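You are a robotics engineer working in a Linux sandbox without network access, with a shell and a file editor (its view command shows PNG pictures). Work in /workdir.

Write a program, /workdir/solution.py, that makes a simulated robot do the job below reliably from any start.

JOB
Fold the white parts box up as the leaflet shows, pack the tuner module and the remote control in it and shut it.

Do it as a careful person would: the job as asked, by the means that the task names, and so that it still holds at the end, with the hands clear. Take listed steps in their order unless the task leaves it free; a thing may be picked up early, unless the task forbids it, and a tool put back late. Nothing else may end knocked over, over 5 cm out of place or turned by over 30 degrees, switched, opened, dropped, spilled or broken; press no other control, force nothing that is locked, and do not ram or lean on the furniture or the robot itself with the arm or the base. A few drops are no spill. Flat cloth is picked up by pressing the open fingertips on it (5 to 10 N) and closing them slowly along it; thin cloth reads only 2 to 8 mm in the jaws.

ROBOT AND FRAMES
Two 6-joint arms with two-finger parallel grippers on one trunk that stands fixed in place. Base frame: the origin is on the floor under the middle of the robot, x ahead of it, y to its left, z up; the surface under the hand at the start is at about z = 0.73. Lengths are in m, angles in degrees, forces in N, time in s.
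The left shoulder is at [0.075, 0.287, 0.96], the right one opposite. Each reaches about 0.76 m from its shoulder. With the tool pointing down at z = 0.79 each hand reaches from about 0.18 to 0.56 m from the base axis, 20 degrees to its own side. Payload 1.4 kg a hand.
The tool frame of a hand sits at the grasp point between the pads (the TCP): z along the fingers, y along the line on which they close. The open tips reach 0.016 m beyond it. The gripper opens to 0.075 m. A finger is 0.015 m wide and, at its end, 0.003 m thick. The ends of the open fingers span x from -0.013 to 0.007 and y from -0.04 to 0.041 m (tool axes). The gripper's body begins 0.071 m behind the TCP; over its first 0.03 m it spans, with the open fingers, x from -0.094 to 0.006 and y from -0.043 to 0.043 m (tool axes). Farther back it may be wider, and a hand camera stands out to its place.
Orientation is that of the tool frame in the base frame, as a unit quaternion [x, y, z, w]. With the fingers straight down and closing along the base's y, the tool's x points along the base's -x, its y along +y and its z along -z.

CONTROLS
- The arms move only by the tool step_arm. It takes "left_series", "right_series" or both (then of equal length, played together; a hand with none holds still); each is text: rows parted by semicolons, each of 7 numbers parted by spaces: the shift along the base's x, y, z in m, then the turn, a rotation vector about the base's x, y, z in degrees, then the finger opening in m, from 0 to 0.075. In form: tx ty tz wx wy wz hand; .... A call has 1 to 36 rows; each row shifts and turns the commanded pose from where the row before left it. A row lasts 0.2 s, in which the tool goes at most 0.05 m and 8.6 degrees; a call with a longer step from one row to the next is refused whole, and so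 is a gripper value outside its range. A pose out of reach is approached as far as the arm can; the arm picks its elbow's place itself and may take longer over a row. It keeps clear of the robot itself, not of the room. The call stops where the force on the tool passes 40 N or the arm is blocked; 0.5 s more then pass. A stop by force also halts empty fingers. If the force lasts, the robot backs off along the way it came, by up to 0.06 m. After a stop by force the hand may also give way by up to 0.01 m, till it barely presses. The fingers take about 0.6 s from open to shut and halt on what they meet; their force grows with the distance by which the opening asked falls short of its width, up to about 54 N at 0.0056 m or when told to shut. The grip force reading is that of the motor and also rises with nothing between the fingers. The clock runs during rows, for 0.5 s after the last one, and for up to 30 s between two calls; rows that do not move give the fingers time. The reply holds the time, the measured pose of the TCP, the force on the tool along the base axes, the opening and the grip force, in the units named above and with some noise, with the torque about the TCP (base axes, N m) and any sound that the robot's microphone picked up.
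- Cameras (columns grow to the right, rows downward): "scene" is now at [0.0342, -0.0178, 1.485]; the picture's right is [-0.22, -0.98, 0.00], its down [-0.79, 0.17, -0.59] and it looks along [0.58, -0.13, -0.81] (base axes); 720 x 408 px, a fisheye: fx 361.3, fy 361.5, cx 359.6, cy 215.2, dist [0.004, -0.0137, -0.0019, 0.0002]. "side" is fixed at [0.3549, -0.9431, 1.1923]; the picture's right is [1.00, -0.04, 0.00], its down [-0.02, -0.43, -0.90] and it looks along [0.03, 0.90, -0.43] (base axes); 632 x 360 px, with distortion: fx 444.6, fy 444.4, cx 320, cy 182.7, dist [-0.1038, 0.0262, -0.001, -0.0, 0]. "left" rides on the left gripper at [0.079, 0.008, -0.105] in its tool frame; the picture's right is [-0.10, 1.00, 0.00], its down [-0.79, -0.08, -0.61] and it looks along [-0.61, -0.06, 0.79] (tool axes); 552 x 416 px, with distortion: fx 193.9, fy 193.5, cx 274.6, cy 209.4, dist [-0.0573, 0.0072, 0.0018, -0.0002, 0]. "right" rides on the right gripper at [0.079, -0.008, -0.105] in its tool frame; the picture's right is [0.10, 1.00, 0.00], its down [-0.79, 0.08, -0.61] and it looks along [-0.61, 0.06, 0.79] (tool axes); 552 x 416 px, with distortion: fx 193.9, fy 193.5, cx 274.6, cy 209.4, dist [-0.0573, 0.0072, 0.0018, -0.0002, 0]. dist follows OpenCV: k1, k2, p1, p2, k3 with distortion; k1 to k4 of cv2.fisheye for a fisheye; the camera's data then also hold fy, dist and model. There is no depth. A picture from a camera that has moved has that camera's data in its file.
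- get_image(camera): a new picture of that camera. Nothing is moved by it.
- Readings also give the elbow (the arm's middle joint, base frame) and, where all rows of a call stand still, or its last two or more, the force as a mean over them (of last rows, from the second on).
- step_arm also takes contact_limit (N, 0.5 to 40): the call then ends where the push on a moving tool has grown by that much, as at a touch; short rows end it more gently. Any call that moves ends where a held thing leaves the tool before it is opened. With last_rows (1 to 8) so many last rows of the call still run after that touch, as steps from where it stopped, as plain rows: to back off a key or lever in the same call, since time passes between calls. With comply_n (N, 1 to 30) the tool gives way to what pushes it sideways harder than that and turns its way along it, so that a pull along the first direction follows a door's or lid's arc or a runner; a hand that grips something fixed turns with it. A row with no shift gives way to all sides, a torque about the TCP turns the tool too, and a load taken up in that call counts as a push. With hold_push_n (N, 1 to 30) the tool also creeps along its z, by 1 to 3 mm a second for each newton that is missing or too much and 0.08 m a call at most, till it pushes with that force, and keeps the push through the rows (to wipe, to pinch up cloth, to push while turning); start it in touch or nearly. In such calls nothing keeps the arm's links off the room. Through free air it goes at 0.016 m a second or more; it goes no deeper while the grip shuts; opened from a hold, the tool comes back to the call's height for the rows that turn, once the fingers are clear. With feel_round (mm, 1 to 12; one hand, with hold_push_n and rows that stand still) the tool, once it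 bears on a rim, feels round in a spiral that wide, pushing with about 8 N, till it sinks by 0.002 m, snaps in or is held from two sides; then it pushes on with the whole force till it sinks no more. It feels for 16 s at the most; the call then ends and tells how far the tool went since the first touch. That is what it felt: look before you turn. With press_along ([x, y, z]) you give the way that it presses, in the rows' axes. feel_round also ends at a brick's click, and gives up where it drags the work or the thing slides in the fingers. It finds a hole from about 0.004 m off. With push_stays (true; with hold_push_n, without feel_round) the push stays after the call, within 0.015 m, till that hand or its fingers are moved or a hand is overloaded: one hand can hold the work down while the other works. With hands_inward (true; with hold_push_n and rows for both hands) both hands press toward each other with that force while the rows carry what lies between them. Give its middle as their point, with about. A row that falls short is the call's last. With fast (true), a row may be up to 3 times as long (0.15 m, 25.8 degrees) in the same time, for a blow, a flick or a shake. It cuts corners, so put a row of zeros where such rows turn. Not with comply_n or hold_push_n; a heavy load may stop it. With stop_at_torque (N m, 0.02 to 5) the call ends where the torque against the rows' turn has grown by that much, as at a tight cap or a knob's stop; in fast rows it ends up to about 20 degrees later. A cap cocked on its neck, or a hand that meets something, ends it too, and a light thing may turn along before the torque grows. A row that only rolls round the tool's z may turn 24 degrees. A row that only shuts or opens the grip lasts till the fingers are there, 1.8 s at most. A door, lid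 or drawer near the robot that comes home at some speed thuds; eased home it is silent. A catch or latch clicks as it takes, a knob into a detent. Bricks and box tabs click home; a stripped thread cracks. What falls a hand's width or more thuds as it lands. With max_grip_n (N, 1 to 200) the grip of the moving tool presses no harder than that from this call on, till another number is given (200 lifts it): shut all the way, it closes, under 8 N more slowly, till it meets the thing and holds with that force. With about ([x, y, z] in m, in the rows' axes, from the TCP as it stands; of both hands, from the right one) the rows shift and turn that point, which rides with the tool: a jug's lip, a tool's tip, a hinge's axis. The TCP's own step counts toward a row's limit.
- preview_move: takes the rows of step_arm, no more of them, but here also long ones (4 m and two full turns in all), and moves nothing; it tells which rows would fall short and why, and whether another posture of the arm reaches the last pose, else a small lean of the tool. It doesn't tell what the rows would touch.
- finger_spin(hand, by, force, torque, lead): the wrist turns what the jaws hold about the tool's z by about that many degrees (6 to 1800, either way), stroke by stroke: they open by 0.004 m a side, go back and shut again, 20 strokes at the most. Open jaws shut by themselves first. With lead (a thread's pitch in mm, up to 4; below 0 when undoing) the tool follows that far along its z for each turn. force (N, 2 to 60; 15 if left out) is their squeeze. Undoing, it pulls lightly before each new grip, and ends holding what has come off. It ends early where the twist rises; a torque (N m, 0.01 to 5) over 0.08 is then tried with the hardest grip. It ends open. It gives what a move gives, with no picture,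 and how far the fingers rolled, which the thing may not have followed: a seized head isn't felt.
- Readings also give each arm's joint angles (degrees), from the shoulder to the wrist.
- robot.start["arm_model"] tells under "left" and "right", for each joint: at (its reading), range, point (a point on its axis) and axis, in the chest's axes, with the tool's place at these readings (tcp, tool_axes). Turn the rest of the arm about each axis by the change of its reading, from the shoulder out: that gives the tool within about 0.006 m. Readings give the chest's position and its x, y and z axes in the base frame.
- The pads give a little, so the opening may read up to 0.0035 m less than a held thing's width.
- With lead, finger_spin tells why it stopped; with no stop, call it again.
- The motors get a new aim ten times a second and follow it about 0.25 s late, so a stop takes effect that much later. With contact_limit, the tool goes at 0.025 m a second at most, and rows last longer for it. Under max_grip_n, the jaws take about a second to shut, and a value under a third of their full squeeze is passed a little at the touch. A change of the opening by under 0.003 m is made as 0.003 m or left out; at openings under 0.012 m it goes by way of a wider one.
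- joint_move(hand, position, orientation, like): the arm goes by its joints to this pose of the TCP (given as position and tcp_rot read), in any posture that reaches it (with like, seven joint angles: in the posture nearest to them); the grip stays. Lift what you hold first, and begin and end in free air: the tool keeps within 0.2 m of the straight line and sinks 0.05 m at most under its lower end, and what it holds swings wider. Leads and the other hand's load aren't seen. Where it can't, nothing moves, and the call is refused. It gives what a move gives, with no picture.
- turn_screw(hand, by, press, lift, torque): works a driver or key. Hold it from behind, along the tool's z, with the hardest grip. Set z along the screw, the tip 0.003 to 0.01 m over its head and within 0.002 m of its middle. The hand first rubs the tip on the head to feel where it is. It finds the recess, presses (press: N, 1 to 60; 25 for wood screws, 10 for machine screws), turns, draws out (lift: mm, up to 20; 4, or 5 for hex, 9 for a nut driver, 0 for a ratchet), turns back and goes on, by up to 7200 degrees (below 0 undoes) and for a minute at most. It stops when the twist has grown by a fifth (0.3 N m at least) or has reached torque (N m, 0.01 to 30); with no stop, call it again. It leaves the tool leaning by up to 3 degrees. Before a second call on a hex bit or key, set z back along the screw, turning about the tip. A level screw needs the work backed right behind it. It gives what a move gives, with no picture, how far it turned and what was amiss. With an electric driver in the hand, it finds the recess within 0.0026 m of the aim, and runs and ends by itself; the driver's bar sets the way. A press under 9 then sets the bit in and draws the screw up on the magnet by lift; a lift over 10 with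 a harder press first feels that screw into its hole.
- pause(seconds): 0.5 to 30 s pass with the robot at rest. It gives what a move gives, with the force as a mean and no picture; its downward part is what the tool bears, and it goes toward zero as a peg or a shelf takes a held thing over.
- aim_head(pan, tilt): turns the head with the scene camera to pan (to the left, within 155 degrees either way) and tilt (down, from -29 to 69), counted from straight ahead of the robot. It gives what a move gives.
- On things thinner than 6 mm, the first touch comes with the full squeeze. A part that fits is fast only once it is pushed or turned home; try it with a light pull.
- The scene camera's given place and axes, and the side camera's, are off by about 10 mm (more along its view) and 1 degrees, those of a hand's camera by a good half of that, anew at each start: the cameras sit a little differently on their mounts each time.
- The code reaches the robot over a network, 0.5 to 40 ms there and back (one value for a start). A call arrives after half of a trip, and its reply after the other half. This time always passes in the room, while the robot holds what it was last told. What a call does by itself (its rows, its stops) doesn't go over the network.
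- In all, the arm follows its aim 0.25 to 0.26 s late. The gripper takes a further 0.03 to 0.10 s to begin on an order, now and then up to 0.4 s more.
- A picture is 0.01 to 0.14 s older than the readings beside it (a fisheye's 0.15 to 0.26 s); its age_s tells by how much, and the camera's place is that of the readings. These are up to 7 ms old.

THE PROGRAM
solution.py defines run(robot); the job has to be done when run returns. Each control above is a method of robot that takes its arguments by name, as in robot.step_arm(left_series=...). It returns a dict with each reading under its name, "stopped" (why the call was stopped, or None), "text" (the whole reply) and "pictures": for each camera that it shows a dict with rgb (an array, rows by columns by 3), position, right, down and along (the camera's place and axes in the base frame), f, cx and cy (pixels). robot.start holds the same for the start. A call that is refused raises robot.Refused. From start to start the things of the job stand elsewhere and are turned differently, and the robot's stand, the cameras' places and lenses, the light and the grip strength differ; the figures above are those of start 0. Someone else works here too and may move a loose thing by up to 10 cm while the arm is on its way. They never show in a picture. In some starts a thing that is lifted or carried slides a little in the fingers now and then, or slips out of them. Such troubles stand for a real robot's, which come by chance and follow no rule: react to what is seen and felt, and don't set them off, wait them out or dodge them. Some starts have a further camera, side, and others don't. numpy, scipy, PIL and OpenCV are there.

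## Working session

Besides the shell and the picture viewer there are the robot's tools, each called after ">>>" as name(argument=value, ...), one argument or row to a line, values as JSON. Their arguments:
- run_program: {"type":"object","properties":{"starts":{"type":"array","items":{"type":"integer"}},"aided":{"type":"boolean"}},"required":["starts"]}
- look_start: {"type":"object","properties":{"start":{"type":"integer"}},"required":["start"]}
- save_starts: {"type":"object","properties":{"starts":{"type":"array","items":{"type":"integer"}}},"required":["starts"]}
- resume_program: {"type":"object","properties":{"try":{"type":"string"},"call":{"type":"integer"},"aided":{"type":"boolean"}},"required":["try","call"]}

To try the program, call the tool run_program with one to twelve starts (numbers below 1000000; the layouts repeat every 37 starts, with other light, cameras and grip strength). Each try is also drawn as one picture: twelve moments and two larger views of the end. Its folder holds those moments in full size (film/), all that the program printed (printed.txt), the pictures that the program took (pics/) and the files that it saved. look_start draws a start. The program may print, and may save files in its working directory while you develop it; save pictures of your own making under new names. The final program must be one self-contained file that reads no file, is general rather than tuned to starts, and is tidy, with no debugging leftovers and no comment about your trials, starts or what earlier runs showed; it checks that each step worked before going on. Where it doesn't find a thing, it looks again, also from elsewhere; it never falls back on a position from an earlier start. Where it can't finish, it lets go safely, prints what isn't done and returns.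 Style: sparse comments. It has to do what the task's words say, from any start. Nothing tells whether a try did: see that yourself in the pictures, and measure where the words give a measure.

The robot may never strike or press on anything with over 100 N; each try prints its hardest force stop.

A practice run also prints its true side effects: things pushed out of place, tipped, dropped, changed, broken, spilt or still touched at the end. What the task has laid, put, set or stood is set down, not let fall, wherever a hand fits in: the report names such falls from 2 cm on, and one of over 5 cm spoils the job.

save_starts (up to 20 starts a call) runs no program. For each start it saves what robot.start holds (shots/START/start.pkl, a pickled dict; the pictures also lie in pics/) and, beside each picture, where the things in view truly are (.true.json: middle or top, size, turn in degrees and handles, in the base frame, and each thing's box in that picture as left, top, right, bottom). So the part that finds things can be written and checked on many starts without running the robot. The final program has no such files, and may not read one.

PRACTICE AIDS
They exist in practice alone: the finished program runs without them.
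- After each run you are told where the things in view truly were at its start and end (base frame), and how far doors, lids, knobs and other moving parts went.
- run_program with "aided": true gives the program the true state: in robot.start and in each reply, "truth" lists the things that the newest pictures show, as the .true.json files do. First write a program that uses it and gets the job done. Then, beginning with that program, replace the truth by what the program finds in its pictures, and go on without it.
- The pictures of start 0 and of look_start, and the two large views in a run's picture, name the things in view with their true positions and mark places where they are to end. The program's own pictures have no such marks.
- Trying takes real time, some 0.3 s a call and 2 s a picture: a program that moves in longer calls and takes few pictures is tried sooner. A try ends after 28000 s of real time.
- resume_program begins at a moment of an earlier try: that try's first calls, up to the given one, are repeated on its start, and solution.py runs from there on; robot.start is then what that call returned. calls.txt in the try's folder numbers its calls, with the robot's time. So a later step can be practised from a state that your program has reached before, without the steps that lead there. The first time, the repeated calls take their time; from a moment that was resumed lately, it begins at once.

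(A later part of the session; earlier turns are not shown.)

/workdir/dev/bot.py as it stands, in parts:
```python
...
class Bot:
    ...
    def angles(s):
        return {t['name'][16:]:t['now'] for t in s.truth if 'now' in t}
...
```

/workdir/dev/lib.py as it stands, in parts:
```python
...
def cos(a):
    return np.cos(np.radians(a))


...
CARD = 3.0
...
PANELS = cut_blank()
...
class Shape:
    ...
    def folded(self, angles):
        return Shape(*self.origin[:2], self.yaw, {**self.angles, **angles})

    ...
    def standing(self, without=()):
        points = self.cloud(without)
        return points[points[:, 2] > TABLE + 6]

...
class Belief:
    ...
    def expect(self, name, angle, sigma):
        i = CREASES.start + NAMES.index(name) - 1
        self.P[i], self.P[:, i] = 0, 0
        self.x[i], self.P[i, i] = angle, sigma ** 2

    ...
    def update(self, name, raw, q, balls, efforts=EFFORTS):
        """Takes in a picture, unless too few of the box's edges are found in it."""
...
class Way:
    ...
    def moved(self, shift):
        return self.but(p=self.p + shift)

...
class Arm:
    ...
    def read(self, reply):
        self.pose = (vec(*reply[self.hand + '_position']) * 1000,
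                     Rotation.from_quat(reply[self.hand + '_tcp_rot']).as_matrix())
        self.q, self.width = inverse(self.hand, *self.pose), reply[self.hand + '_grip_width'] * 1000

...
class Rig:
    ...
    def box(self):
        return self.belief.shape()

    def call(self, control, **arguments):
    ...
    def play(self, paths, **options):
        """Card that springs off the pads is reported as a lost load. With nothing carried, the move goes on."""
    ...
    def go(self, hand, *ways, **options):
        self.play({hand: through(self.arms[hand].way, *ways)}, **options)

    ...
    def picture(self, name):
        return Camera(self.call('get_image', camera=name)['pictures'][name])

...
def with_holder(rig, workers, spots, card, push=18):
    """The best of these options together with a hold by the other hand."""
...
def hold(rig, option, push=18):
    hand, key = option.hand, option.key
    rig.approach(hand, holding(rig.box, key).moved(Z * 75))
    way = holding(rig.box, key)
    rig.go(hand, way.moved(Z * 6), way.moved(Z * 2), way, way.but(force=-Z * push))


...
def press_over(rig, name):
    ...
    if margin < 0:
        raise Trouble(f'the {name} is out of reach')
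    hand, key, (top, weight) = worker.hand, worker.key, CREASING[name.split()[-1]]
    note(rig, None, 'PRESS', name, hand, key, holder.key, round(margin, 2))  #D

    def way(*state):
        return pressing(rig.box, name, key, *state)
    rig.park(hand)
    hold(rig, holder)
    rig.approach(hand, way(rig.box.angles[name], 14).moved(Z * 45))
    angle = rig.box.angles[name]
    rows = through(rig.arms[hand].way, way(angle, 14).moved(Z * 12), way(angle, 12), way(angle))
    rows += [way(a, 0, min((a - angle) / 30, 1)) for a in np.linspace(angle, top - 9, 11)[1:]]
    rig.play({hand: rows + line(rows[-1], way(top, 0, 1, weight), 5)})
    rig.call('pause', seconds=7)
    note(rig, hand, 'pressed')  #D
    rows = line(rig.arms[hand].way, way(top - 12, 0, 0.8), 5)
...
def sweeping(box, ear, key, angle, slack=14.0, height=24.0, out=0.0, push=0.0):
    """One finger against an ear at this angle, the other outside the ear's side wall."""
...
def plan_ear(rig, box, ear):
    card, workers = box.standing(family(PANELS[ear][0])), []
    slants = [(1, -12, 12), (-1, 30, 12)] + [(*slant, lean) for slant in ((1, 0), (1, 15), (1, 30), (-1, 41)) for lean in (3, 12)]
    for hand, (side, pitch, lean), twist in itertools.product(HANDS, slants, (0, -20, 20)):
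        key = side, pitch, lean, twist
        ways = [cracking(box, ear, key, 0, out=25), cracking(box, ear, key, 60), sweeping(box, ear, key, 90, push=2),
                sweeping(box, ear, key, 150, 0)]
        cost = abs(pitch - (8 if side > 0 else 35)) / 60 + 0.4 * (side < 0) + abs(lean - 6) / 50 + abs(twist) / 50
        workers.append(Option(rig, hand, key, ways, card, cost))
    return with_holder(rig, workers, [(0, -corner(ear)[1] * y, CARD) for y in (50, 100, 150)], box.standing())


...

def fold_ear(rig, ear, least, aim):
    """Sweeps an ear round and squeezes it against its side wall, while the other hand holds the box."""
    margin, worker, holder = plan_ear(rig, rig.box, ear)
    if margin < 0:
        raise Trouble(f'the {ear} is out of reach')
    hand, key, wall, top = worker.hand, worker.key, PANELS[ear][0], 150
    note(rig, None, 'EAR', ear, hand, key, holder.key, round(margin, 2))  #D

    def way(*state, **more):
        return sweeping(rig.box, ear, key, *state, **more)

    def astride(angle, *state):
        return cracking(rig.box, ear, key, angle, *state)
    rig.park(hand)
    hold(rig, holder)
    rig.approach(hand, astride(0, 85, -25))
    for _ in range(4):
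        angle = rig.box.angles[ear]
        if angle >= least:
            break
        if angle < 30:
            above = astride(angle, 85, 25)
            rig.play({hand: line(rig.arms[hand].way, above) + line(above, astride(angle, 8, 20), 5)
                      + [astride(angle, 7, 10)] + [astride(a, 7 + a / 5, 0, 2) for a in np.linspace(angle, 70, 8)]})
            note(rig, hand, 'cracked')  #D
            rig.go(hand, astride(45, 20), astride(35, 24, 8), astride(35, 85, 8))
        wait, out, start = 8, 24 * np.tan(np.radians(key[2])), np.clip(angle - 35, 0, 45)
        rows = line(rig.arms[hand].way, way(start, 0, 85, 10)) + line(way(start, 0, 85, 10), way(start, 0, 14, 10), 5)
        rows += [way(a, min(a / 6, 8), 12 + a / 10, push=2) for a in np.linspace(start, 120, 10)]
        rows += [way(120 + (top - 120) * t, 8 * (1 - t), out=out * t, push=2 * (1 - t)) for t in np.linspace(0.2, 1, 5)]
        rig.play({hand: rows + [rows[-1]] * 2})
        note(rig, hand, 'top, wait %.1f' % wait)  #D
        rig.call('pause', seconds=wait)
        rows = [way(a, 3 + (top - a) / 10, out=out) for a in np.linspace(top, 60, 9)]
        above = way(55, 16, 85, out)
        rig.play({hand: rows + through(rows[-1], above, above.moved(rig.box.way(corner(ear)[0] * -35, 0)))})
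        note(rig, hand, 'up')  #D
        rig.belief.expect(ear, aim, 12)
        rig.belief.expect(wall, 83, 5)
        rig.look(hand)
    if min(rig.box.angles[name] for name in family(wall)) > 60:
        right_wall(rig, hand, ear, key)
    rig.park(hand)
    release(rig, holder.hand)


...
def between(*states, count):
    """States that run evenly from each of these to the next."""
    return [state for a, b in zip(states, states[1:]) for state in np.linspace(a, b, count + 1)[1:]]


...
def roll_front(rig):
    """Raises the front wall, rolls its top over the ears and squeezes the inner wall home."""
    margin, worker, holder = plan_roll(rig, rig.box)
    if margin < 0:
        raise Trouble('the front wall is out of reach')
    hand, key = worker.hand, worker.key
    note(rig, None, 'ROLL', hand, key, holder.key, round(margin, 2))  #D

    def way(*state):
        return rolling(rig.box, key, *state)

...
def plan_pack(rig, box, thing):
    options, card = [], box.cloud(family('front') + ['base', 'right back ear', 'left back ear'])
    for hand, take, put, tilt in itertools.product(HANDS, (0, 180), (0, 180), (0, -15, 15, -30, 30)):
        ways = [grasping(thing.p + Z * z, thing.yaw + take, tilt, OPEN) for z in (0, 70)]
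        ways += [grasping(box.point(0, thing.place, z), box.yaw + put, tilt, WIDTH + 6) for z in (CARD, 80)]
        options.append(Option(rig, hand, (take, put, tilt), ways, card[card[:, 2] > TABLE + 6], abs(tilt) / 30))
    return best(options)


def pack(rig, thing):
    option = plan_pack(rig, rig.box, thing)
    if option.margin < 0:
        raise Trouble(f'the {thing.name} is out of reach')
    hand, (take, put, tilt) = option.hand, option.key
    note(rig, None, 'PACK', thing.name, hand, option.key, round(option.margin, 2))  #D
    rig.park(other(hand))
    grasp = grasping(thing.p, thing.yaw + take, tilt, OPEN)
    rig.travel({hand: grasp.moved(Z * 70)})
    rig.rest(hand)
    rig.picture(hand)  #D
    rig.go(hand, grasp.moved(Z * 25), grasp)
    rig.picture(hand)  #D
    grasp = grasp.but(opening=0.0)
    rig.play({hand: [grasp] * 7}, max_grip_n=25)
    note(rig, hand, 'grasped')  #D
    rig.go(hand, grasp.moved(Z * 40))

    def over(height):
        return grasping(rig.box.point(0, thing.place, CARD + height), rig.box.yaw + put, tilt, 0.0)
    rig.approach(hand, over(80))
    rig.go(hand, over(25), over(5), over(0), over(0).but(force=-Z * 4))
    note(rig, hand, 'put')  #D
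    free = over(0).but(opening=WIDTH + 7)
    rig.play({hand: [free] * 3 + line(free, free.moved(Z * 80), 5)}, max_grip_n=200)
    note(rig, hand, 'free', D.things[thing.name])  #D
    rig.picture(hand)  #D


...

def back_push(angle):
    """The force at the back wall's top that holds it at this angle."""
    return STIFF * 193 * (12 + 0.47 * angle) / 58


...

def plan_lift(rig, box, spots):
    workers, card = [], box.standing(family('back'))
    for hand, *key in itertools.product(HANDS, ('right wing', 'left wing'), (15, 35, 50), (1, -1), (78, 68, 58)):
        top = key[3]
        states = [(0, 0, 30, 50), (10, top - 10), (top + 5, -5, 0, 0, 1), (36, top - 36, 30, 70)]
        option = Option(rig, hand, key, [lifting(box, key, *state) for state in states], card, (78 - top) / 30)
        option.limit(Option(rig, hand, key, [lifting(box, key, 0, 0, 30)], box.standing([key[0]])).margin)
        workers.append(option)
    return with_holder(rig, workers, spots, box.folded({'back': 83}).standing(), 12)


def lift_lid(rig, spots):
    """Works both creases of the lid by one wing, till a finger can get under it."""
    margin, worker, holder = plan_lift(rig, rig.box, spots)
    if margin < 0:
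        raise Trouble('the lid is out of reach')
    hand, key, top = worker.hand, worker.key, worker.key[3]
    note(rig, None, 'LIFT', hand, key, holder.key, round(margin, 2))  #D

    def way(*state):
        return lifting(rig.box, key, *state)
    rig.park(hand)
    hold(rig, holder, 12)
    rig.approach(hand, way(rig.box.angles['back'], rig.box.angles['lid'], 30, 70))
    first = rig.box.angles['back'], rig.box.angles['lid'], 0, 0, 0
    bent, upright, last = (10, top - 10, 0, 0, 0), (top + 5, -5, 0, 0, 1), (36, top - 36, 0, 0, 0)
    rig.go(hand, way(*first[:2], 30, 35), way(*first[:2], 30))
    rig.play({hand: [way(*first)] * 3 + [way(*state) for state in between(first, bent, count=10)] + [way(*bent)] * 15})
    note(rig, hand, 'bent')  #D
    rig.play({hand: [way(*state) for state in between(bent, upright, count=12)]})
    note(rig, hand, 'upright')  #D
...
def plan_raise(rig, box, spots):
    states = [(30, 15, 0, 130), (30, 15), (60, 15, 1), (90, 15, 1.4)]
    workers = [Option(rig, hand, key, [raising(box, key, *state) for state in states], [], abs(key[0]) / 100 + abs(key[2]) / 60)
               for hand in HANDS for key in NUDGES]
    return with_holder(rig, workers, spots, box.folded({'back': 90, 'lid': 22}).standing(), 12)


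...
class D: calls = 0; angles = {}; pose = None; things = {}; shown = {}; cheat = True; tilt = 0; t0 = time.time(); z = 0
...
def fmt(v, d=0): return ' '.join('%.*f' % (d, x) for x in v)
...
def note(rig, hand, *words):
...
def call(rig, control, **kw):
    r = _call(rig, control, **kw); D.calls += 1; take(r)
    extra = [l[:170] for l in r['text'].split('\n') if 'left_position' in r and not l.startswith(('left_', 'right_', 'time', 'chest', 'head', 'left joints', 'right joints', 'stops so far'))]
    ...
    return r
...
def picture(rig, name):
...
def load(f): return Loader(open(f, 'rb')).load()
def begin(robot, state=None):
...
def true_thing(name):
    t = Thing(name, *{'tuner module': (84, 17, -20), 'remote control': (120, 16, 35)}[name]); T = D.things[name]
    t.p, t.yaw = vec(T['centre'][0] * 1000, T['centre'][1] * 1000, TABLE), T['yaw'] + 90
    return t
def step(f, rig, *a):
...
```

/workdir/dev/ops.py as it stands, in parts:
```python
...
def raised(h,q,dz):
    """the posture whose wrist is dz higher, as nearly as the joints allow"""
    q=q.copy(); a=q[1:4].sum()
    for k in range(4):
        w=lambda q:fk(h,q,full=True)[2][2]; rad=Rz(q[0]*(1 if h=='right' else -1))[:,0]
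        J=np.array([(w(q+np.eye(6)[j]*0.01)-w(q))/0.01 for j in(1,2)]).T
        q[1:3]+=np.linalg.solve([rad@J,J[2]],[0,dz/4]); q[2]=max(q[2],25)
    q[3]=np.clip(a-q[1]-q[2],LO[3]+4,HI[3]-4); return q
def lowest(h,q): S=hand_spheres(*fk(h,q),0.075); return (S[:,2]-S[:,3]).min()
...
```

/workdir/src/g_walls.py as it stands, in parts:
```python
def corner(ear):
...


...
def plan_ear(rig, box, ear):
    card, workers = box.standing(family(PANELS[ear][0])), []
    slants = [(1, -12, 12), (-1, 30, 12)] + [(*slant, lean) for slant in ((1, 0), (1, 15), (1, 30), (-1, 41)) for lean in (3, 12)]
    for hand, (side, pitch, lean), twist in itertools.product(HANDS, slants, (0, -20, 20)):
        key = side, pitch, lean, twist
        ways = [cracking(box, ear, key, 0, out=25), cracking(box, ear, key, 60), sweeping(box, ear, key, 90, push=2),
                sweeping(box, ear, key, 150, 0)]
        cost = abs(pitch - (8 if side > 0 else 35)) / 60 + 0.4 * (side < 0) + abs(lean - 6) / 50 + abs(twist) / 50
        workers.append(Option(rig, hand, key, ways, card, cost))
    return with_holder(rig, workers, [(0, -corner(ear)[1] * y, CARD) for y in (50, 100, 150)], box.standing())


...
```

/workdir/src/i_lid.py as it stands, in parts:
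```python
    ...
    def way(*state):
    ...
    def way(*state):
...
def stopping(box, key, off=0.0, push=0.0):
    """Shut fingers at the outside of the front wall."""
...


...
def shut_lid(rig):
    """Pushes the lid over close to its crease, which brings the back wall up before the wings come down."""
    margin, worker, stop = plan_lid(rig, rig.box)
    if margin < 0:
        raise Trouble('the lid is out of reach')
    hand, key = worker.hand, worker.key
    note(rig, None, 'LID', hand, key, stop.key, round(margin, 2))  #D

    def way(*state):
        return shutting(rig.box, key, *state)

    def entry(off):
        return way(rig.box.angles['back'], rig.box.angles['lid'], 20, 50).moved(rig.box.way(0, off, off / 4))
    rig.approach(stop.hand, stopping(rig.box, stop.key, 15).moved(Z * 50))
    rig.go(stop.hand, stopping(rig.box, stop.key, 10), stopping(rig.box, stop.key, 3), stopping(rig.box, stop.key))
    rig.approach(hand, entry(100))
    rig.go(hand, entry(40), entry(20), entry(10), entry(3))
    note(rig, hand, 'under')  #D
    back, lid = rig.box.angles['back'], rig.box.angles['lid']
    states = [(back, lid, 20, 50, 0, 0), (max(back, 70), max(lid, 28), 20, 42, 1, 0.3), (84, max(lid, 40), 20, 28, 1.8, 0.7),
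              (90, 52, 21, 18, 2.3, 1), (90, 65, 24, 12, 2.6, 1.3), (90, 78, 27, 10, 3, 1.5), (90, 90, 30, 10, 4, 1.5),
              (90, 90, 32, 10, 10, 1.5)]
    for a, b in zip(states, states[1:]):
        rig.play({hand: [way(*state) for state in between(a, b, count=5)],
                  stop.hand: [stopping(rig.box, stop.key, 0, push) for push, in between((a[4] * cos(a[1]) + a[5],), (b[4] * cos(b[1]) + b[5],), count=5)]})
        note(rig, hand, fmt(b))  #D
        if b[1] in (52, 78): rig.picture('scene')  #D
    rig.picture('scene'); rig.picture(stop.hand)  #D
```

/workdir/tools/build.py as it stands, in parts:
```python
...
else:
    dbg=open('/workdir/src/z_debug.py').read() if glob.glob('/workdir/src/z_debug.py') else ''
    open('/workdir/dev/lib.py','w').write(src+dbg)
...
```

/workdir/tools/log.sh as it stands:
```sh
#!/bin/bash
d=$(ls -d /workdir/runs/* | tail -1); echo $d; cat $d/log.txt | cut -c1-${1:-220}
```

```bash
cd /workdir; ls runs/046_start7/st | sort -n | grep -E '^3[45]' | tr '\n' ' '; python - <<'EOF'
import re
s=open('src/g_walls.py').read()
s=s.replace("hand, key, wall, top = worker.hand, worker.key, PANELS[ear][0], 150","hand, key, wall, top = worker.hand, worker.key, PANELS[ear][0], 167 if 'back' in ear else 150")
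s=s.replace("""    for _ in range(4):
        angle = rig.box.angles[ear]
        if angle >= least:
            break
""","""    for k in range(4):
        angle = rig.box.angles[ear]
        if k and angle >= least:
            break
""")
s=s.replace("def fold_ear(rig, ear, least, aim):","def fold_ear(rig, ear, least):").replace("rig.belief.expect(ear, aim, 12)","rig.belief.expect(ear, 0.58 * top, 12)")
s=s.replace("sweeping(box, ear, key, 150, 0)]","sweeping(box, ear, key, 160, 0)]")
open('src/g_walls.py','w').write(s)
s=open('src/i_lid.py').read()
s=s.replace(", spots):","):").replace("workers, spots, box.folded({'back': 83}).standing(), 12)","workers, FLOOR, box.folded({'back': 83}).standing())")
s=s.replace("workers, spots, box.folded({'back': 90, 'lid': 22}).standing(), 12)","workers, FLOOR, box.folded({'back': 90, 'lid': 22}).standing())")
s=s.replace("rig.box, spots)","rig.box)").replace("hold(rig, holder, 12)","hold(rig, holder)")
s=s.replace("def back_push","FLOOR = [(x, y, CARD) for y in (10, -10, 30) for x in (0, -35, 35)]\n\n\ndef back_push")
open('src/i_lid.py','w').write(s)
s=open('src/h_pack.py').read()
s=s.replace("(0, -15, 15, -30, 30))","(20, 5, 35, -10, -25))").replace("abs(tilt) / 30))","abs(tilt - 20) / 30))")
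s=s.replace("    rig.picture(hand)  #D\n","")
open('src/h_pack.py','w').write(s)
s=open('src/z_debug.py').read()
s=s.replace("(84, 17, -20)","(84, 17, -19)").replace("(120, 16, 35)","(120, 16, 32)")
open('src/z_debug.py','w').write(s)
EOF
cat > exp/e.py <<'EOF'
def run(robot):
    rig = begin(robot, ('046_start7', 354))
    step(fold_ear, rig, 'right back ear', 78)
    step(fold_ear, rig, 'left back ear', 78)
    step(lift_lid, rig)
    if D.angles['back'] + D.angles['lid'] < 33: return
    step(raise_back, rig)
    if D.angles['back'] < 40: return
    step(pack, rig, true_thing('tuner module'))
    step(pack, rig, true_thing('remote control'))
    step(shut_lid, rig)
EOF
python tools/build.py exp/e.py; cat > /tmp/t.py <<'EOF'
import sys; sys.path.insert(0,'/workdir/dev')
from lib import *
rig = Rig.__new__(Rig); a, d = load('/workdir/runs/046_start7/st/354.pkl'); vars(rig).update(a)
for k, v in d.items(): setattr(D, k, v)
for f,*a in (plan_ear,'right back ear'),(plan_ear,'left back ear'),(plan_lift,), (plan_raise,),(plan_lid,):
    m,w,h=f(rig,rig.box,*a); print(m,w and (w.hand,w.key,w.margin,h.key,h.margin))
for n in 'tuner module','remote control':
    o=plan_pack(rig,rig.box.folded({'back':54,'lid':20}),true_thing(n)); print(o.hand,o.key,o.margin)
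EOF
python /tmp/t.py | sed 's/np.float64//g'
```

```text
340.pkl 342.pkl 343.pkl 344.pkl 346.pkl 348.pkl 349.pkl 351.pkl 352.pkl 353.pkl 355.pkl 356.pkl 358.pkl Traceback (most recent call last):
  File "/tmp/t.py", line 3, in <module>
    rig = Rig.__new__(Rig); a, d = load('/workdir/runs/046_start7/st/354.pkl'); vars(rig).update(a)
                                   ~~~~^^^^^^^^^^^^^^^^^^^^^^^^^^^^^^^^^^^^^^^
  File "/workdir/dev/lib.py", line 1532, in load
    def load(f): return Loader(open(f, 'rb')).load()
                               ~~~~^^^^^^^^^
FileNotFoundError: [Errno 2] No such file or directory: '/workdir/runs/046_start7/st/354.pkl'
```

```bash
cd /workdir; sed -n '350,357p' runs/046_start7/calls.txt; sed -i 's/354/353/' exp/e.py /tmp/t.py; python tools/build.py exp/e.py; python /tmp/t.py | sed 's/np.float64//g'
```

```text
350 729.2 s get_image
351 732.4 s step_arm
352 734.7 s step_arm
353 739.1 s step_arm
354 739.1 s get_image
355 740.9 s step_arm
356 741.6 s joint_move
357 741.6 s get_image
1 ('right', (-1, 30, 12, 0), (1.1196080136427777), ((0, -100, 3.0), (90.0), 10, 90), 1.2)
1 ('right', (-1, 30, 12, 0), (1.119608013642786), ((0, -100, 3.0), (90.0), 10, 90), 1.2)
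0.3643201836322607 ('right', ['left wing', 50, 1, 58], (0.8492563133325888), ((35, -10, 3.0), (90.0), 25, -45), (0.3643201836322607))
0.2672993777429425 ('right', (0, 1, 0), (1.009509214063121), ((0, -10, 3.0), (130.0), 25, 45), (0.2672993777429425))
1 ('right', (0, 1, 0), 1.2, (0, 1, 0), 1.2)
left (0, 0, 20) 1.2
right (0, 0, 20) 1.128552220965837
```

```bash
cd /workdir; python - <<'EOF'
s=open('src/g_walls.py').read()
s=s.replace("    return with_holder(rig, workers, [(0, -corner(ear)[1] * y, CARD) for y in (50, 100, 150)], box.standing())",
"    if box.angles['front'] > 60: return with_holder(rig, workers, [(-corner(ear)[0] * x, y, CARD) for x in (20, 45) for y in (-10, -25)], box.standing())  #D\n    return with_holder(rig, workers, [(0, -corner(ear)[1] * y, CARD) for y in (50, 100, 150)], box.standing())")
open('src/g_walls.py','w').write(s)
EOF
python tools/build.py exp/e.py; python /tmp/t.py | sed 's/np.float64//g'
```

```text
1 ('right', (-1, 30, 12, 0), (1.1196080136427777), ((-20, -10, 3.0), (90.0), 10, 45), (1.1263693459909632))
1 ('right', (-1, 30, 12, 0), (1.119608013642786), ((20, -25, 3.0), (90.0), 10, -45), 1.2)
0.3643201836322607 ('right', ['left wing', 50, 1, 58], (0.8492563133325888), ((35, -10, 3.0), (90.0), 25, -45), (0.3643201836322607))
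0.2672993777429425 ('right', (0, 1, 0), (1.009509214063121), ((0, -10, 3.0), (130.0), 25, 45), (0.2672993777429425))
1 ('right', (0, 1, 0), 1.2, (0, 1, 0), 1.2)
left (0, 0, 20) 1.2
right (0, 0, 20) 1.128552220965837
```

>>> resume_program(
  try="046_start7",
  call=353,
  aided=true,
)

```text
start 7: the program ran to its end; ended at 970 s after 103 calls; force stops 0; side effects: parts box front is still touched; parts box lid is still touched; picture: runs/053_start7/film.png
truly, at the start (base frame, m): white parts box middle [0.389, 0.016, 0.731], turned 176.0 degrees; tuner module middle [0.52, 0.301, 0.738], turned 4.0 degrees; white parts box inside top [0.389, 0.014, 0.733], turned 176.0 degrees; remote control middle [0.381, -0.438, 0.738], turned 114.0 degrees; white parts box right front ear middle [0.271, 0.122, 0.731], turned to -0.0 degrees (shut 90.0, open 0.0); white parts box front wall middle [0.396, 0.116, 0.731], turned to -0.0 degrees (shut 90.0, open 0.0); white parts box right side middle [0.263, 0.025, 0.731], turned to -0.0 degrees (shut 90.0, open 0.0); white parts box wall top middle [0.398, 0.149, 0.731], turned to -0.0 degrees (shut 90.0, open 0.0); white parts box inner wall middle [0.401, 0.181, 0.731], turned to -0.0 degrees (shut 90.0, open 0.0); white parts box right lid wing middle [0.261, -0.175, 0.731], turned to 0.0 degrees (shut 90.0, open 0.0); white parts box right back ear middle [0.257, -0.072, 0.731], turned to 0.0 degrees (shut 90.0, open 0.0); white parts box lid middle [0.375, -0.18, 0.731], turned to -0.0 degrees (shut 90.0, open 0.0); white parts box back wall middle [0.381, -0.085, 0.731], turned to -0.0 degrees (shut 90.0, open 0.0); white parts box lid flap middle [0.368, -0.27, 0.731], turned to -0.0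 degrees (shut 90.0, open 0.0); white parts box left front ear middle [0.521, 0.104, 0.731], turned to -0.0 degrees (shut 90.0, open 0.0); white parts box left side middle [0.514, 0.007, 0.731], turned to 0.0 degrees (shut 90.0, open 0.0)
truly, at the end (base frame, m): white parts box middle [0.392, 0.02, 0.731], turned 176.0 degrees; tuner module middle [0.387, 0.04, 0.741], turned 86.0 degrees; remote control middle [0.389, -0.015, 0.741], turned 87.0 degrees; white parts box wall top middle [0.396, 0.088, 0.79], turned to 80.0 degrees (shut 90.0, open 0.0); white parts box front wall middle [0.396, 0.092, 0.761], turned to 89.9 degrees (shut 90.0, open 0.0); white parts box inner wall middle [0.396, 0.085, 0.762], turned to 99.1 degrees (shut 90.0, open 0.0); white parts box lid flap middle [0.395, 0.076, 0.763], turned to 102.5 degrees (shut 90.0, open 0.0); white parts box back wall middle [0.387, -0.051, 0.761], turned to 90.7 degrees (shut 90.0, open 0.0); white parts box lid middle [0.391, 0.016, 0.788], turned to 90.4 degrees (shut 90.0, open 0.0); white parts box left front ear middle [0.463, 0.084, 0.761], turned to 89.6 degrees (shut 90.0, open 0.0); white parts box right front ear middle [0.329, 0.093, 0.76], turned to 89.6 degrees (shut 90.0, open 0.0); white parts box right back ear middle [0.32, -0.038, 0.76], turned to 100.1 degrees (shut 90.0, open 0.0); white parts box left back ear middle [0.455, -0.047, 0.761], turned to 100.2 degrees (shut 90.0, open 0.0); white parts box right lid wing middle [0.303, 0.024, 0.767], turned to 99.3 degrees (shut 90.0, open 0.0); white parts box left lid wing middle [0.479, 0.013, 0.767], turned to 100.2 degrees (shut 90.0, open 0.0); white parts box right side middle [0.295, 0.026, 0.761], turned to 90.0 degrees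 (shut 90.0, open 0.0)
truly, parts that move: white parts box right front ear turns from 90 (shut) to 0 (open) degrees: -0 at the start, -0 to 89.9 on the way, 89.6 at the end; white parts box front wall turns from 90 (shut) to 0 (open) degrees: -0 at the start, -0 to 90 on the way, 89.9 at the end; white parts box right side turns from 90 (shut) to 0 (open) degrees: -0 at the start, -0 to 90.1 on the way, 90 at the end; white parts box wall top turns from 90 (shut) to 0 (open) degrees: -0 at the start, -0 to 95.8 on the way, 80 at the end; white parts box inner wall turns from 90 (shut) to 0 (open) degrees: -0 at the start, -0 to 108.1 on the way, 99.1 at the end; white parts box right lid wing turns from 90 (shut) to 0 (open) degrees: 0 at the start, 0 to 167.6 on the way, 99.3 at the end; white parts box right back ear turns from 90 (shut) to 0 (open) degrees: 0 at the start, 0 to 172 on the way, 100.1 at the end; white parts box lid turns from 90 (shut) to 0 (open) degrees: -0 at the start, -0.1 to 90.4 on the way, 90.4 at the end
```

```bash
cd /workdir; tools/log.sh 200 | sed 's/np.float64//g'
```

```text
/workdir/runs/053_start7
353 EAR right back ear right (-1, 30, 12, 0) ((-20, -10, 3.0), (90.0), 10, 45) 1 |
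   356 VISION left True 0.70 -2.3 -0.7 0.9 {'front': '83/90'}
361 top, wait 8.0 | r tip 86 31 24 err -6 4 0 F 2 1 4 g 15.6 | RBear 172
363 up | r tip 34 96 84 err -0 2 -1 F 0 -0 -0 g 57.5 | RBear 103
366 nudged | r tip 97 31 43 err -0 1 1 F -4 -1 -1 g 40.7 |
367 left | r tip 113 29 84 err 1 -1 -1 F 1 2 5 g 40.4 |
369 EAR left back ear right (-1, 30, 12, 0) ((20, -25, 3.0), (90.0), 10, -45) 1 |
377 top, wait 8.0 | r tip -84 33 25 err 8 5 1 F -1 -1 -1 g 16.0 | LBear 172
379 up | r tip -34 91 84 err 1 -3 -1 F -0 -0 -0 g 57.2 | LBear 103
382 nudged | r tip -95 34 33 err 2 4 -9 F 4 0 1 g 40.6 | LBear 99
383 left | r tip -109 33 77 err 3 3 -8 F 0 2 6 g 40.2 |
385 LIFT right ['left wing', 50, 1, 58] ((35, 10, 3.0), (90.0), 40, 0) 0.36 |
394 bent | r tip -87 139 77 err 1 -1 1 F 0 0 2 g 2.1 | lid 50 back 8
395 upright | r tip -87 116 112 err 0 7 -5 F 1 -4 3 g 2.1 | lid 14 back 46
397 let go | r tip -79 122 165 err 0 1 -4 F 1 -1 3 g 30.2 | back 17
   399 VISION right True 0.65 -2.5 -1.0 0.8 {'back': '23/17'}
401 RAISE right (0, 1, 0) ((0, -10, 3.0), (130.0), 25, 45) 0.31 | lid 21
   408 VISION right False 0.06 -0.4 -0.7 0.5 {}
409 under | r tip 2 130 18 err 2 0 -0 F -0 -2 -1 g 0.0 | back 20
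410 raised | r tip 3 72 55 err 3 -1 -1 F -0 -3 -1 g 0.0 | back 90
412 away | r tip 0 216 71 err 0 1 -1 F -0 1 2 g 0.0 | back 47
415 PACK tuner module left (0, 0, 20) 1.2 |
420 grasped | l tip -105 -293 4 err 2 -1 -2 F -0 -0 -1 g 41.3 |
425 put | l tip 3 -21 8 err 3 -2 -1 F -1 0 -8 g 41.3 |
426 free {'name': 'tuner module', 'centre': [0.387, 0.04, 0.741], 'size': [0.042, 0.084, 0.017], 'yaw': 86.0, 'tilt': 0, 'foot_top_z': [0.733, 0.75]} | l tip 1 -20 89 err 1 -1 0 F 1 -0 4 g 49.4 |
426 PACK remote control right (0, 0, 20) 1.2 |
431 grasped | r tip -21 455 4 err 1 -1 -2 F 0 -0 2 g 41.6 |
436 put | r tip 3 34 7 err 3 2 -2 F -1 -0 -7 g 41.5 | RBear 100
437 free {'name': 'remote control', 'centre': [0.388, -0.015, 0.741], 'size': [0.042, 0.12, 0.016], 'yaw': 87.0, 'tilt': 0, 'foot_top_z': [0.733, 0.749]} | r tip 1 34 87 err 1 2 -2 F 0 0 4 g 48.5 |
437 LID right (0, 1, 0) (0, 1, 0) 0.97 |
445 under | r tip 1 121 63 err 1 -1 -0 F 0 -1 -1 g 0.0 |
446 70 28 20 42 1 0 | r tip 1 89 76 err 1 -1 -0 F 0 -1 -1 g 0.0 HOLD -1.2 | lid 24 back 69
447 84 40 20 28 2 1 | r tip 1 65 76 err 1 -3 -1 F 0 -1 -1 g 0.0 HOLD -1.6 | lid 26 back 88
448 90 52 21 18 2 1 | r tip 2 57 74 err 2 1 1 F 0 -3 -3 g 0.0 HOLD -0.5 | lid 36 back 91
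450 90 65 24 12 3 1 | r tip 2 55 73 err 2 5 2 F 0 -3 -5 g 0.0 HOLD 1.5 | lid 43
451 90 78 27 10 3 2 | r tip 2 53 72 err 2 8 5 F 0 -4 -6 g 0.0 HOLD -0.6 | lid 51
453 90 90 30 10 4 2 | r tip 2 50 68 err 2 9 6 F 0 -4 -8 g 0.0 HOLD 2.5 | inner 99 lid 68 LBear 100
454 90 90 32 10 10 2 | r tip 2 49 61 err 2 10 0 F 1 -4 -12 g 0.0 HOLD 0.2 | lid 90
```

View /workdir/runs/053_start7/film.png

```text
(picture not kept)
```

```bash
cd /workdir; tail -22 runs/053_start7/calls.txt; ls runs/053_start7/st | sort -n | tail -22 | tr '\n' ' '; ls runs/053_start7/pics | tail
```

```text
435 942.6 s get_image
436 944.8 s step_arm
437 947.0 s step_arm
438 949.6 s step_arm
439 950.3 s joint_move
440 950.4 s get_image
441 952.0 s step_arm
442 956.4 s step_arm
443 957.1 s joint_move
444 957.1 s get_image
445 959.0 s step_arm
446 960.6 s step_arm
447 962.2 s step_arm
448 963.7 s step_arm
449 963.8 s get_image
450 965.3 s step_arm
451 966.9 s step_arm
452 966.9 s get_image
453 968.7 s step_arm
454 970.2 s step_arm
455 970.3 s get_image
456 970.3 s get_image
428.pkl 429.pkl 430.pkl 431.pkl 432.pkl 433.pkl 434.pkl 436.pkl 437.pkl 438.pkl 439.pkl 441.pkl 442.pkl 443.pkl 445.pkl 446.pkl 447.pkl 448.pkl 450.pkl 451.pkl 453.pkl 454.pkl 502_right.json
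502_right.png
507_scene.json
507_scene.png
510_scene.json
510_scene.png
513_scene.json
513_scene.png
514_left.json
514_left.png
```

```bash
cd /workdir; python - <<'EOF'
s=open('src/i_lid.py').read()
i=s.index("    states = [(back, lid, 20, 50, 0, 0)")
s=s[:i]+'''    states = [(back, lid, 24, 50, 0, 0), (max(back, 70), max(lid, 28), 24, 42, 1.5, 0.3), (86, max(lid, 38), 25, 28, 3, 0.7),
              (90, 52, 26, 18, 4.5, 1), (90, 65, 27, 12, 6, 1.3), (90, 78, 28, 10, 7, 1.5), (90, 90, 28, 10, 8.5, 1.5),
              (90, 90, 28, 10, 12, 1.5)]
    for a, b in zip(states, states[1:]):
        rig.play({hand: [way(*state) for state in between(a, b, count=5)],
                  stop.hand: [stopping(rig.box, stop.key, 0, s[4] * cos(s[1]) + s[5]) for s in between(a, b, count=5)]})
        note(rig, hand, fmt(b))  #D
    for push in (9, 6, 4, 2, 0):
        rig.go(hand, way(90, 90, 28, 10, push, 0.5), way(90, 90, 28, 10, push, 0.5))
        note(rig, hand, 'ease', push)  #D
    rig.go(hand, way(90, 90, 28, 10).moved(Z * 4), way(90, 90, 28, 10).moved(Z * 4))
    note(rig, hand, 'up 4')  #D
    rig.go(hand, way(90, 90, 28, 10).moved(Z * 10), way(90, 90, 28, 10).moved(Z * 10))
    note(rig, hand, 'up 10')  #D
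    rig.call('pause', seconds=3)
    note(rig, hand, 'waited')  #D
    rig.go(hand, way(90, 90, 28, 10, 2, 1), way(90, 90, 28, 10, 12, 1.5))
    note(rig, hand, 'again')  #D
    rig.call('pause', seconds=30)
    for push in (6, 2, 0):
        rig.go(hand, way(90, 90, 28, 10, push, 0.5), way(90, 90, 28, 10, push, 0.5))
        note(rig, hand, 'ease', push)  #D
    rig.go(hand, way(90, 90, 28, 10).moved(Z * 10), way(90, 90, 28, 10).moved(Z * 10))
    note(rig, hand, 'up 10')  #D
    rig.go(hand, way(90, 90, 28, 10).moved(Z * 60))
    note(rig, hand, 'up 60')  #D
'''
open('src/i_lid.py','w').write(s)
EOF
cat > exp/e.py <<'EOF'
def run(robot):
    rig = begin(robot, ('053_start7', 437))
    step(shut_lid, rig)
EOF
python tools/build.py exp/e.py
```

```text
(no output)
```

>>> resume_program(
  try="053_start7",
  call=437,
  aided=true,
)

```text
start 7: the program ran to its end; ended at 1017 s after 30 calls; force stops 0; side effects: parts box front is still touched; parts box lid is still touched; picture: runs/054_start7/film.png
truly, at the start (base frame, m): white parts box middle [0.389, 0.016, 0.731], turned 176.0 degrees; tuner module middle [0.52, 0.301, 0.738], turned 4.0 degrees; white parts box inside top [0.389, 0.014, 0.733], turned 176.0 degrees; remote control middle [0.381, -0.438, 0.738], turned 114.0 degrees; white parts box right front ear middle [0.271, 0.122, 0.731], turned to -0.0 degrees (shut 90.0, open 0.0); white parts box front wall middle [0.396, 0.116, 0.731], turned to -0.0 degrees (shut 90.0, open 0.0); white parts box right side middle [0.263, 0.025, 0.731], turned to -0.0 degrees (shut 90.0, open 0.0); white parts box wall top middle [0.398, 0.149, 0.731], turned to -0.0 degrees (shut 90.0, open 0.0); white parts box inner wall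 middle [0.401, 0.181, 0.731], turned to -0.0 degrees (shut 90.0, open 0.0); white parts box right lid wing middle [0.261, -0.175, 0.731], turned to 0.0 degrees (shut 90.0, open 0.0); white parts box right back ear middle [0.257, -0.072, 0.731], turned to 0.0 degrees (shut 90.0, open 0.0); white parts box lid middle [0.375, -0.18, 0.731], turned to -0.0 degrees (shut 90.0, open 0.0); white parts box back wall middle [0.381, -0.085, 0.731], turned to -0.0 degrees (shut 90.0, open 0.0); white parts box lid flap middle [0.368, -0.27, 0.731], turned to -0.0 degrees (shut 90.0, open 0.0); white parts box left front ear middle [0.521, 0.104, 0.731], turned to -0.0 degrees (shut 90.0, open 0.0); white parts box left side middle [0.514, 0.007, 0.731], turned to 0.0 degrees (shut 90.0, open 0.0)
truly, at the end (base frame, m): white parts box middle [0.391, 0.019, 0.731], turned 176.0 degrees; tuner module middle [0.387, 0.039, 0.741], turned 86.0 degrees; white parts box inside top [0.391, 0.017, 0.733], turned 176.0 degrees; remote control middle [0.388, -0.016, 0.741], turned 87.0 degrees; white parts box wall top middle [0.396, 0.087, 0.79], turned to 79.9 degrees (shut 90.0, open 0.0); white parts box lid middle [0.388, -0.03, 0.84], turned to 54.1 degrees (shut 90.0, open 0.0); white parts box front wall middle [0.396, 0.09, 0.761], turned to 89.6 degrees (shut 90.0, open 0.0); white parts box inner wall middle [0.396, 0.083, 0.762], turned to 99.3 degrees (shut 90.0, open 0.0); white parts box lid flap middle [0.392, 0.026, 0.875], turned to 102.5 degrees (shut 90.0, open 0.0); white parts box right lid wing middle [0.301, -0.004, 0.83], turned to 99.2 degrees (shut 90.0, open 0.0); white parts box left lid wing middle [0.477, -0.017, 0.83], turned to 100.1 degrees (shut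 90.0, open 0.0); white parts box back wall middle [0.386, -0.061, 0.759], turned to 72.8 degrees (shut 90.0, open 0.0); white parts box right back ear middle [0.32, -0.043, 0.76], turned to 93.2 degrees (shut 90.0, open 0.0); white parts box left back ear middle [0.454, -0.052, 0.76], turned to 93.0 degrees (shut 90.0, open 0.0); white parts box left side middle [0.488, 0.012, 0.761], turned to 90.2 degrees (shut 90.0, open 0.0); white parts box right side middle [0.295, 0.026, 0.761], turned to 90.2 degrees (shut 90.0, open 0.0)
truly, parts that move: white parts box right front ear turns from 90 (shut) to 0 (open) degrees: -0 at the start, -0 to -0 on the way, -0 at the end; white parts box front wall turns from 90 (shut) to 0 (open) degrees: -0 at the start, -0 to 90.3 on the way, 89.6 at the end; white parts box right side turns from 90 (shut) to 0 (open) degrees: -0 at the start, -0 to 90.2 on the way, 90.2 at the end; white parts box wall top turns from 90 (shut) to 0 (open) degrees: -0 at the start, -0 to 79.9 on the way, 79.9 at the end; white parts box inner wall turns from 90 (shut) to 0 (open) degrees: -0 at the start, -0 to 99.5 on the way, 99.3 at the end; white parts box right lid wing turns from 90 (shut) to 0 (open) degrees: 0 at the start, 0 to 99.4 on the way, 99.2 at the end; white parts box right back ear turns from 90 (shut) to 0 (open) degrees: 0 at the start, 0 to 172 on the way, 93.2 at the end; white parts box lid turns from 90 (shut) to 0 (open) degrees: -0 at the start, -0 to 92.9 on the way, 54.1 at the end
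```

```bash
cd /workdir; tools/log.sh 200 | sed 's/np.float64//g'
```

```text
/workdir/runs/054_start7
437 LID right (0, 1, 0) (0, 1, 0) 0.97 |
445 under | r tip 1 121 63 err 1 -1 0 F -0 -1 -2 g 0.0 |
446 70 28 24 42 2 0 | r tip 1 87 81 err 1 -3 1 F -0 -1 -1 g 0.0 HOLD -0.3 | lid 24 back 71
447 86 38 25 28 3 1 | r tip -2 55 84 err -2 -7 2 F 1 -1 -2 g 0.0 HOLD -0.1 | lid 30 back 91
448 90 52 26 18 4 1 | r tip -2 47 78 err -2 -5 1 F 1 -3 -4 g 0.0 HOLD -0.5 | lid 50
449 90 65 27 12 6 1 | r tip -2 43 71 err -2 -5 -1 F 0 -3 -6 g 0.0 HOLD -2.6 | lid 69
450 90 78 28 10 7 2 | r tip -2 41 63 err -2 -4 -4 F 0 -2 -7 g 0.0 HOLD -2.0 | lid 88
451 90 90 28 10 8 2 | r tip -2 42 61 err -2 -2 -1 F 0 -2 -10 g 0.0 HOLD -2.3 | lid 92
452 90 90 28 10 12 2 | r tip -2 42 60 err -2 -2 -1 F 1 -1 -12 g 0.0 HOLD -0.5 | Lside 90
453 ease 9 | r tip -3 43 60 err -3 -1 -1 F 1 -0 -8 g 0.0 HOLD -1.6 |
454 ease 6 | r tip -2 42 61 err -2 -2 -0 F 1 -0 -6 g 0.0 HOLD -0.3 |
455 ease 4 | r tip -2 42 61 err -2 -2 -0 F 1 -0 -5 g 0.0 HOLD -0.9 |
456 ease 2 | r tip -3 43 61 err -3 -1 0 F 1 -0 -3 g 0.0 HOLD -0.3 |
457 ease 0 | r tip -2 41 62 err -2 -2 1 F 1 -0 -3 g 0.0 HOLD -1.4 |
458 up 4 | r tip -3 43 67 err -3 -1 2 F 0 0 1 g 0.0 HOLD -0.9 | lid 80
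459 up 10 | r tip -2 44 71 err -2 0 -0 F 0 0 2 g 0.0 HOLD -1.1 | lid 74 back 89
460 waited | r tip -2 44 71 err -2 0 0 F 0 -0 1 g 0.0 HOLD -0.8 |
461 again | r tip -1 41 60 err -1 -2 -2 F 1 -2 -13 g 0.0 HOLD -0.5 | lid 93 back 91
463 ease 6 | r tip -3 43 61 err -3 -1 0 F 0 -0 -5 g 0.0 HOLD -0.5 |
464 ease 2 | r tip -1 41 61 err -1 -3 0 F 1 -0 -4 g 0.0 HOLD -1.1 |
465 ease 0 | r tip -2 42 62 err -2 -2 1 F 0 0 -1 g 0.0 HOLD -0.6 |
466 up 10 | r tip -1 43 70 err -1 -0 -1 F 0 0 2 g 0.0 HOLD -0.8 | lid 77 back 89
467 up 60 | r tip -0 45 117 err -0 2 -4 F -0 0 3 g 0.0 HOLD -0.6 | RBear 93 lid 54 back 73 LBear 93
```

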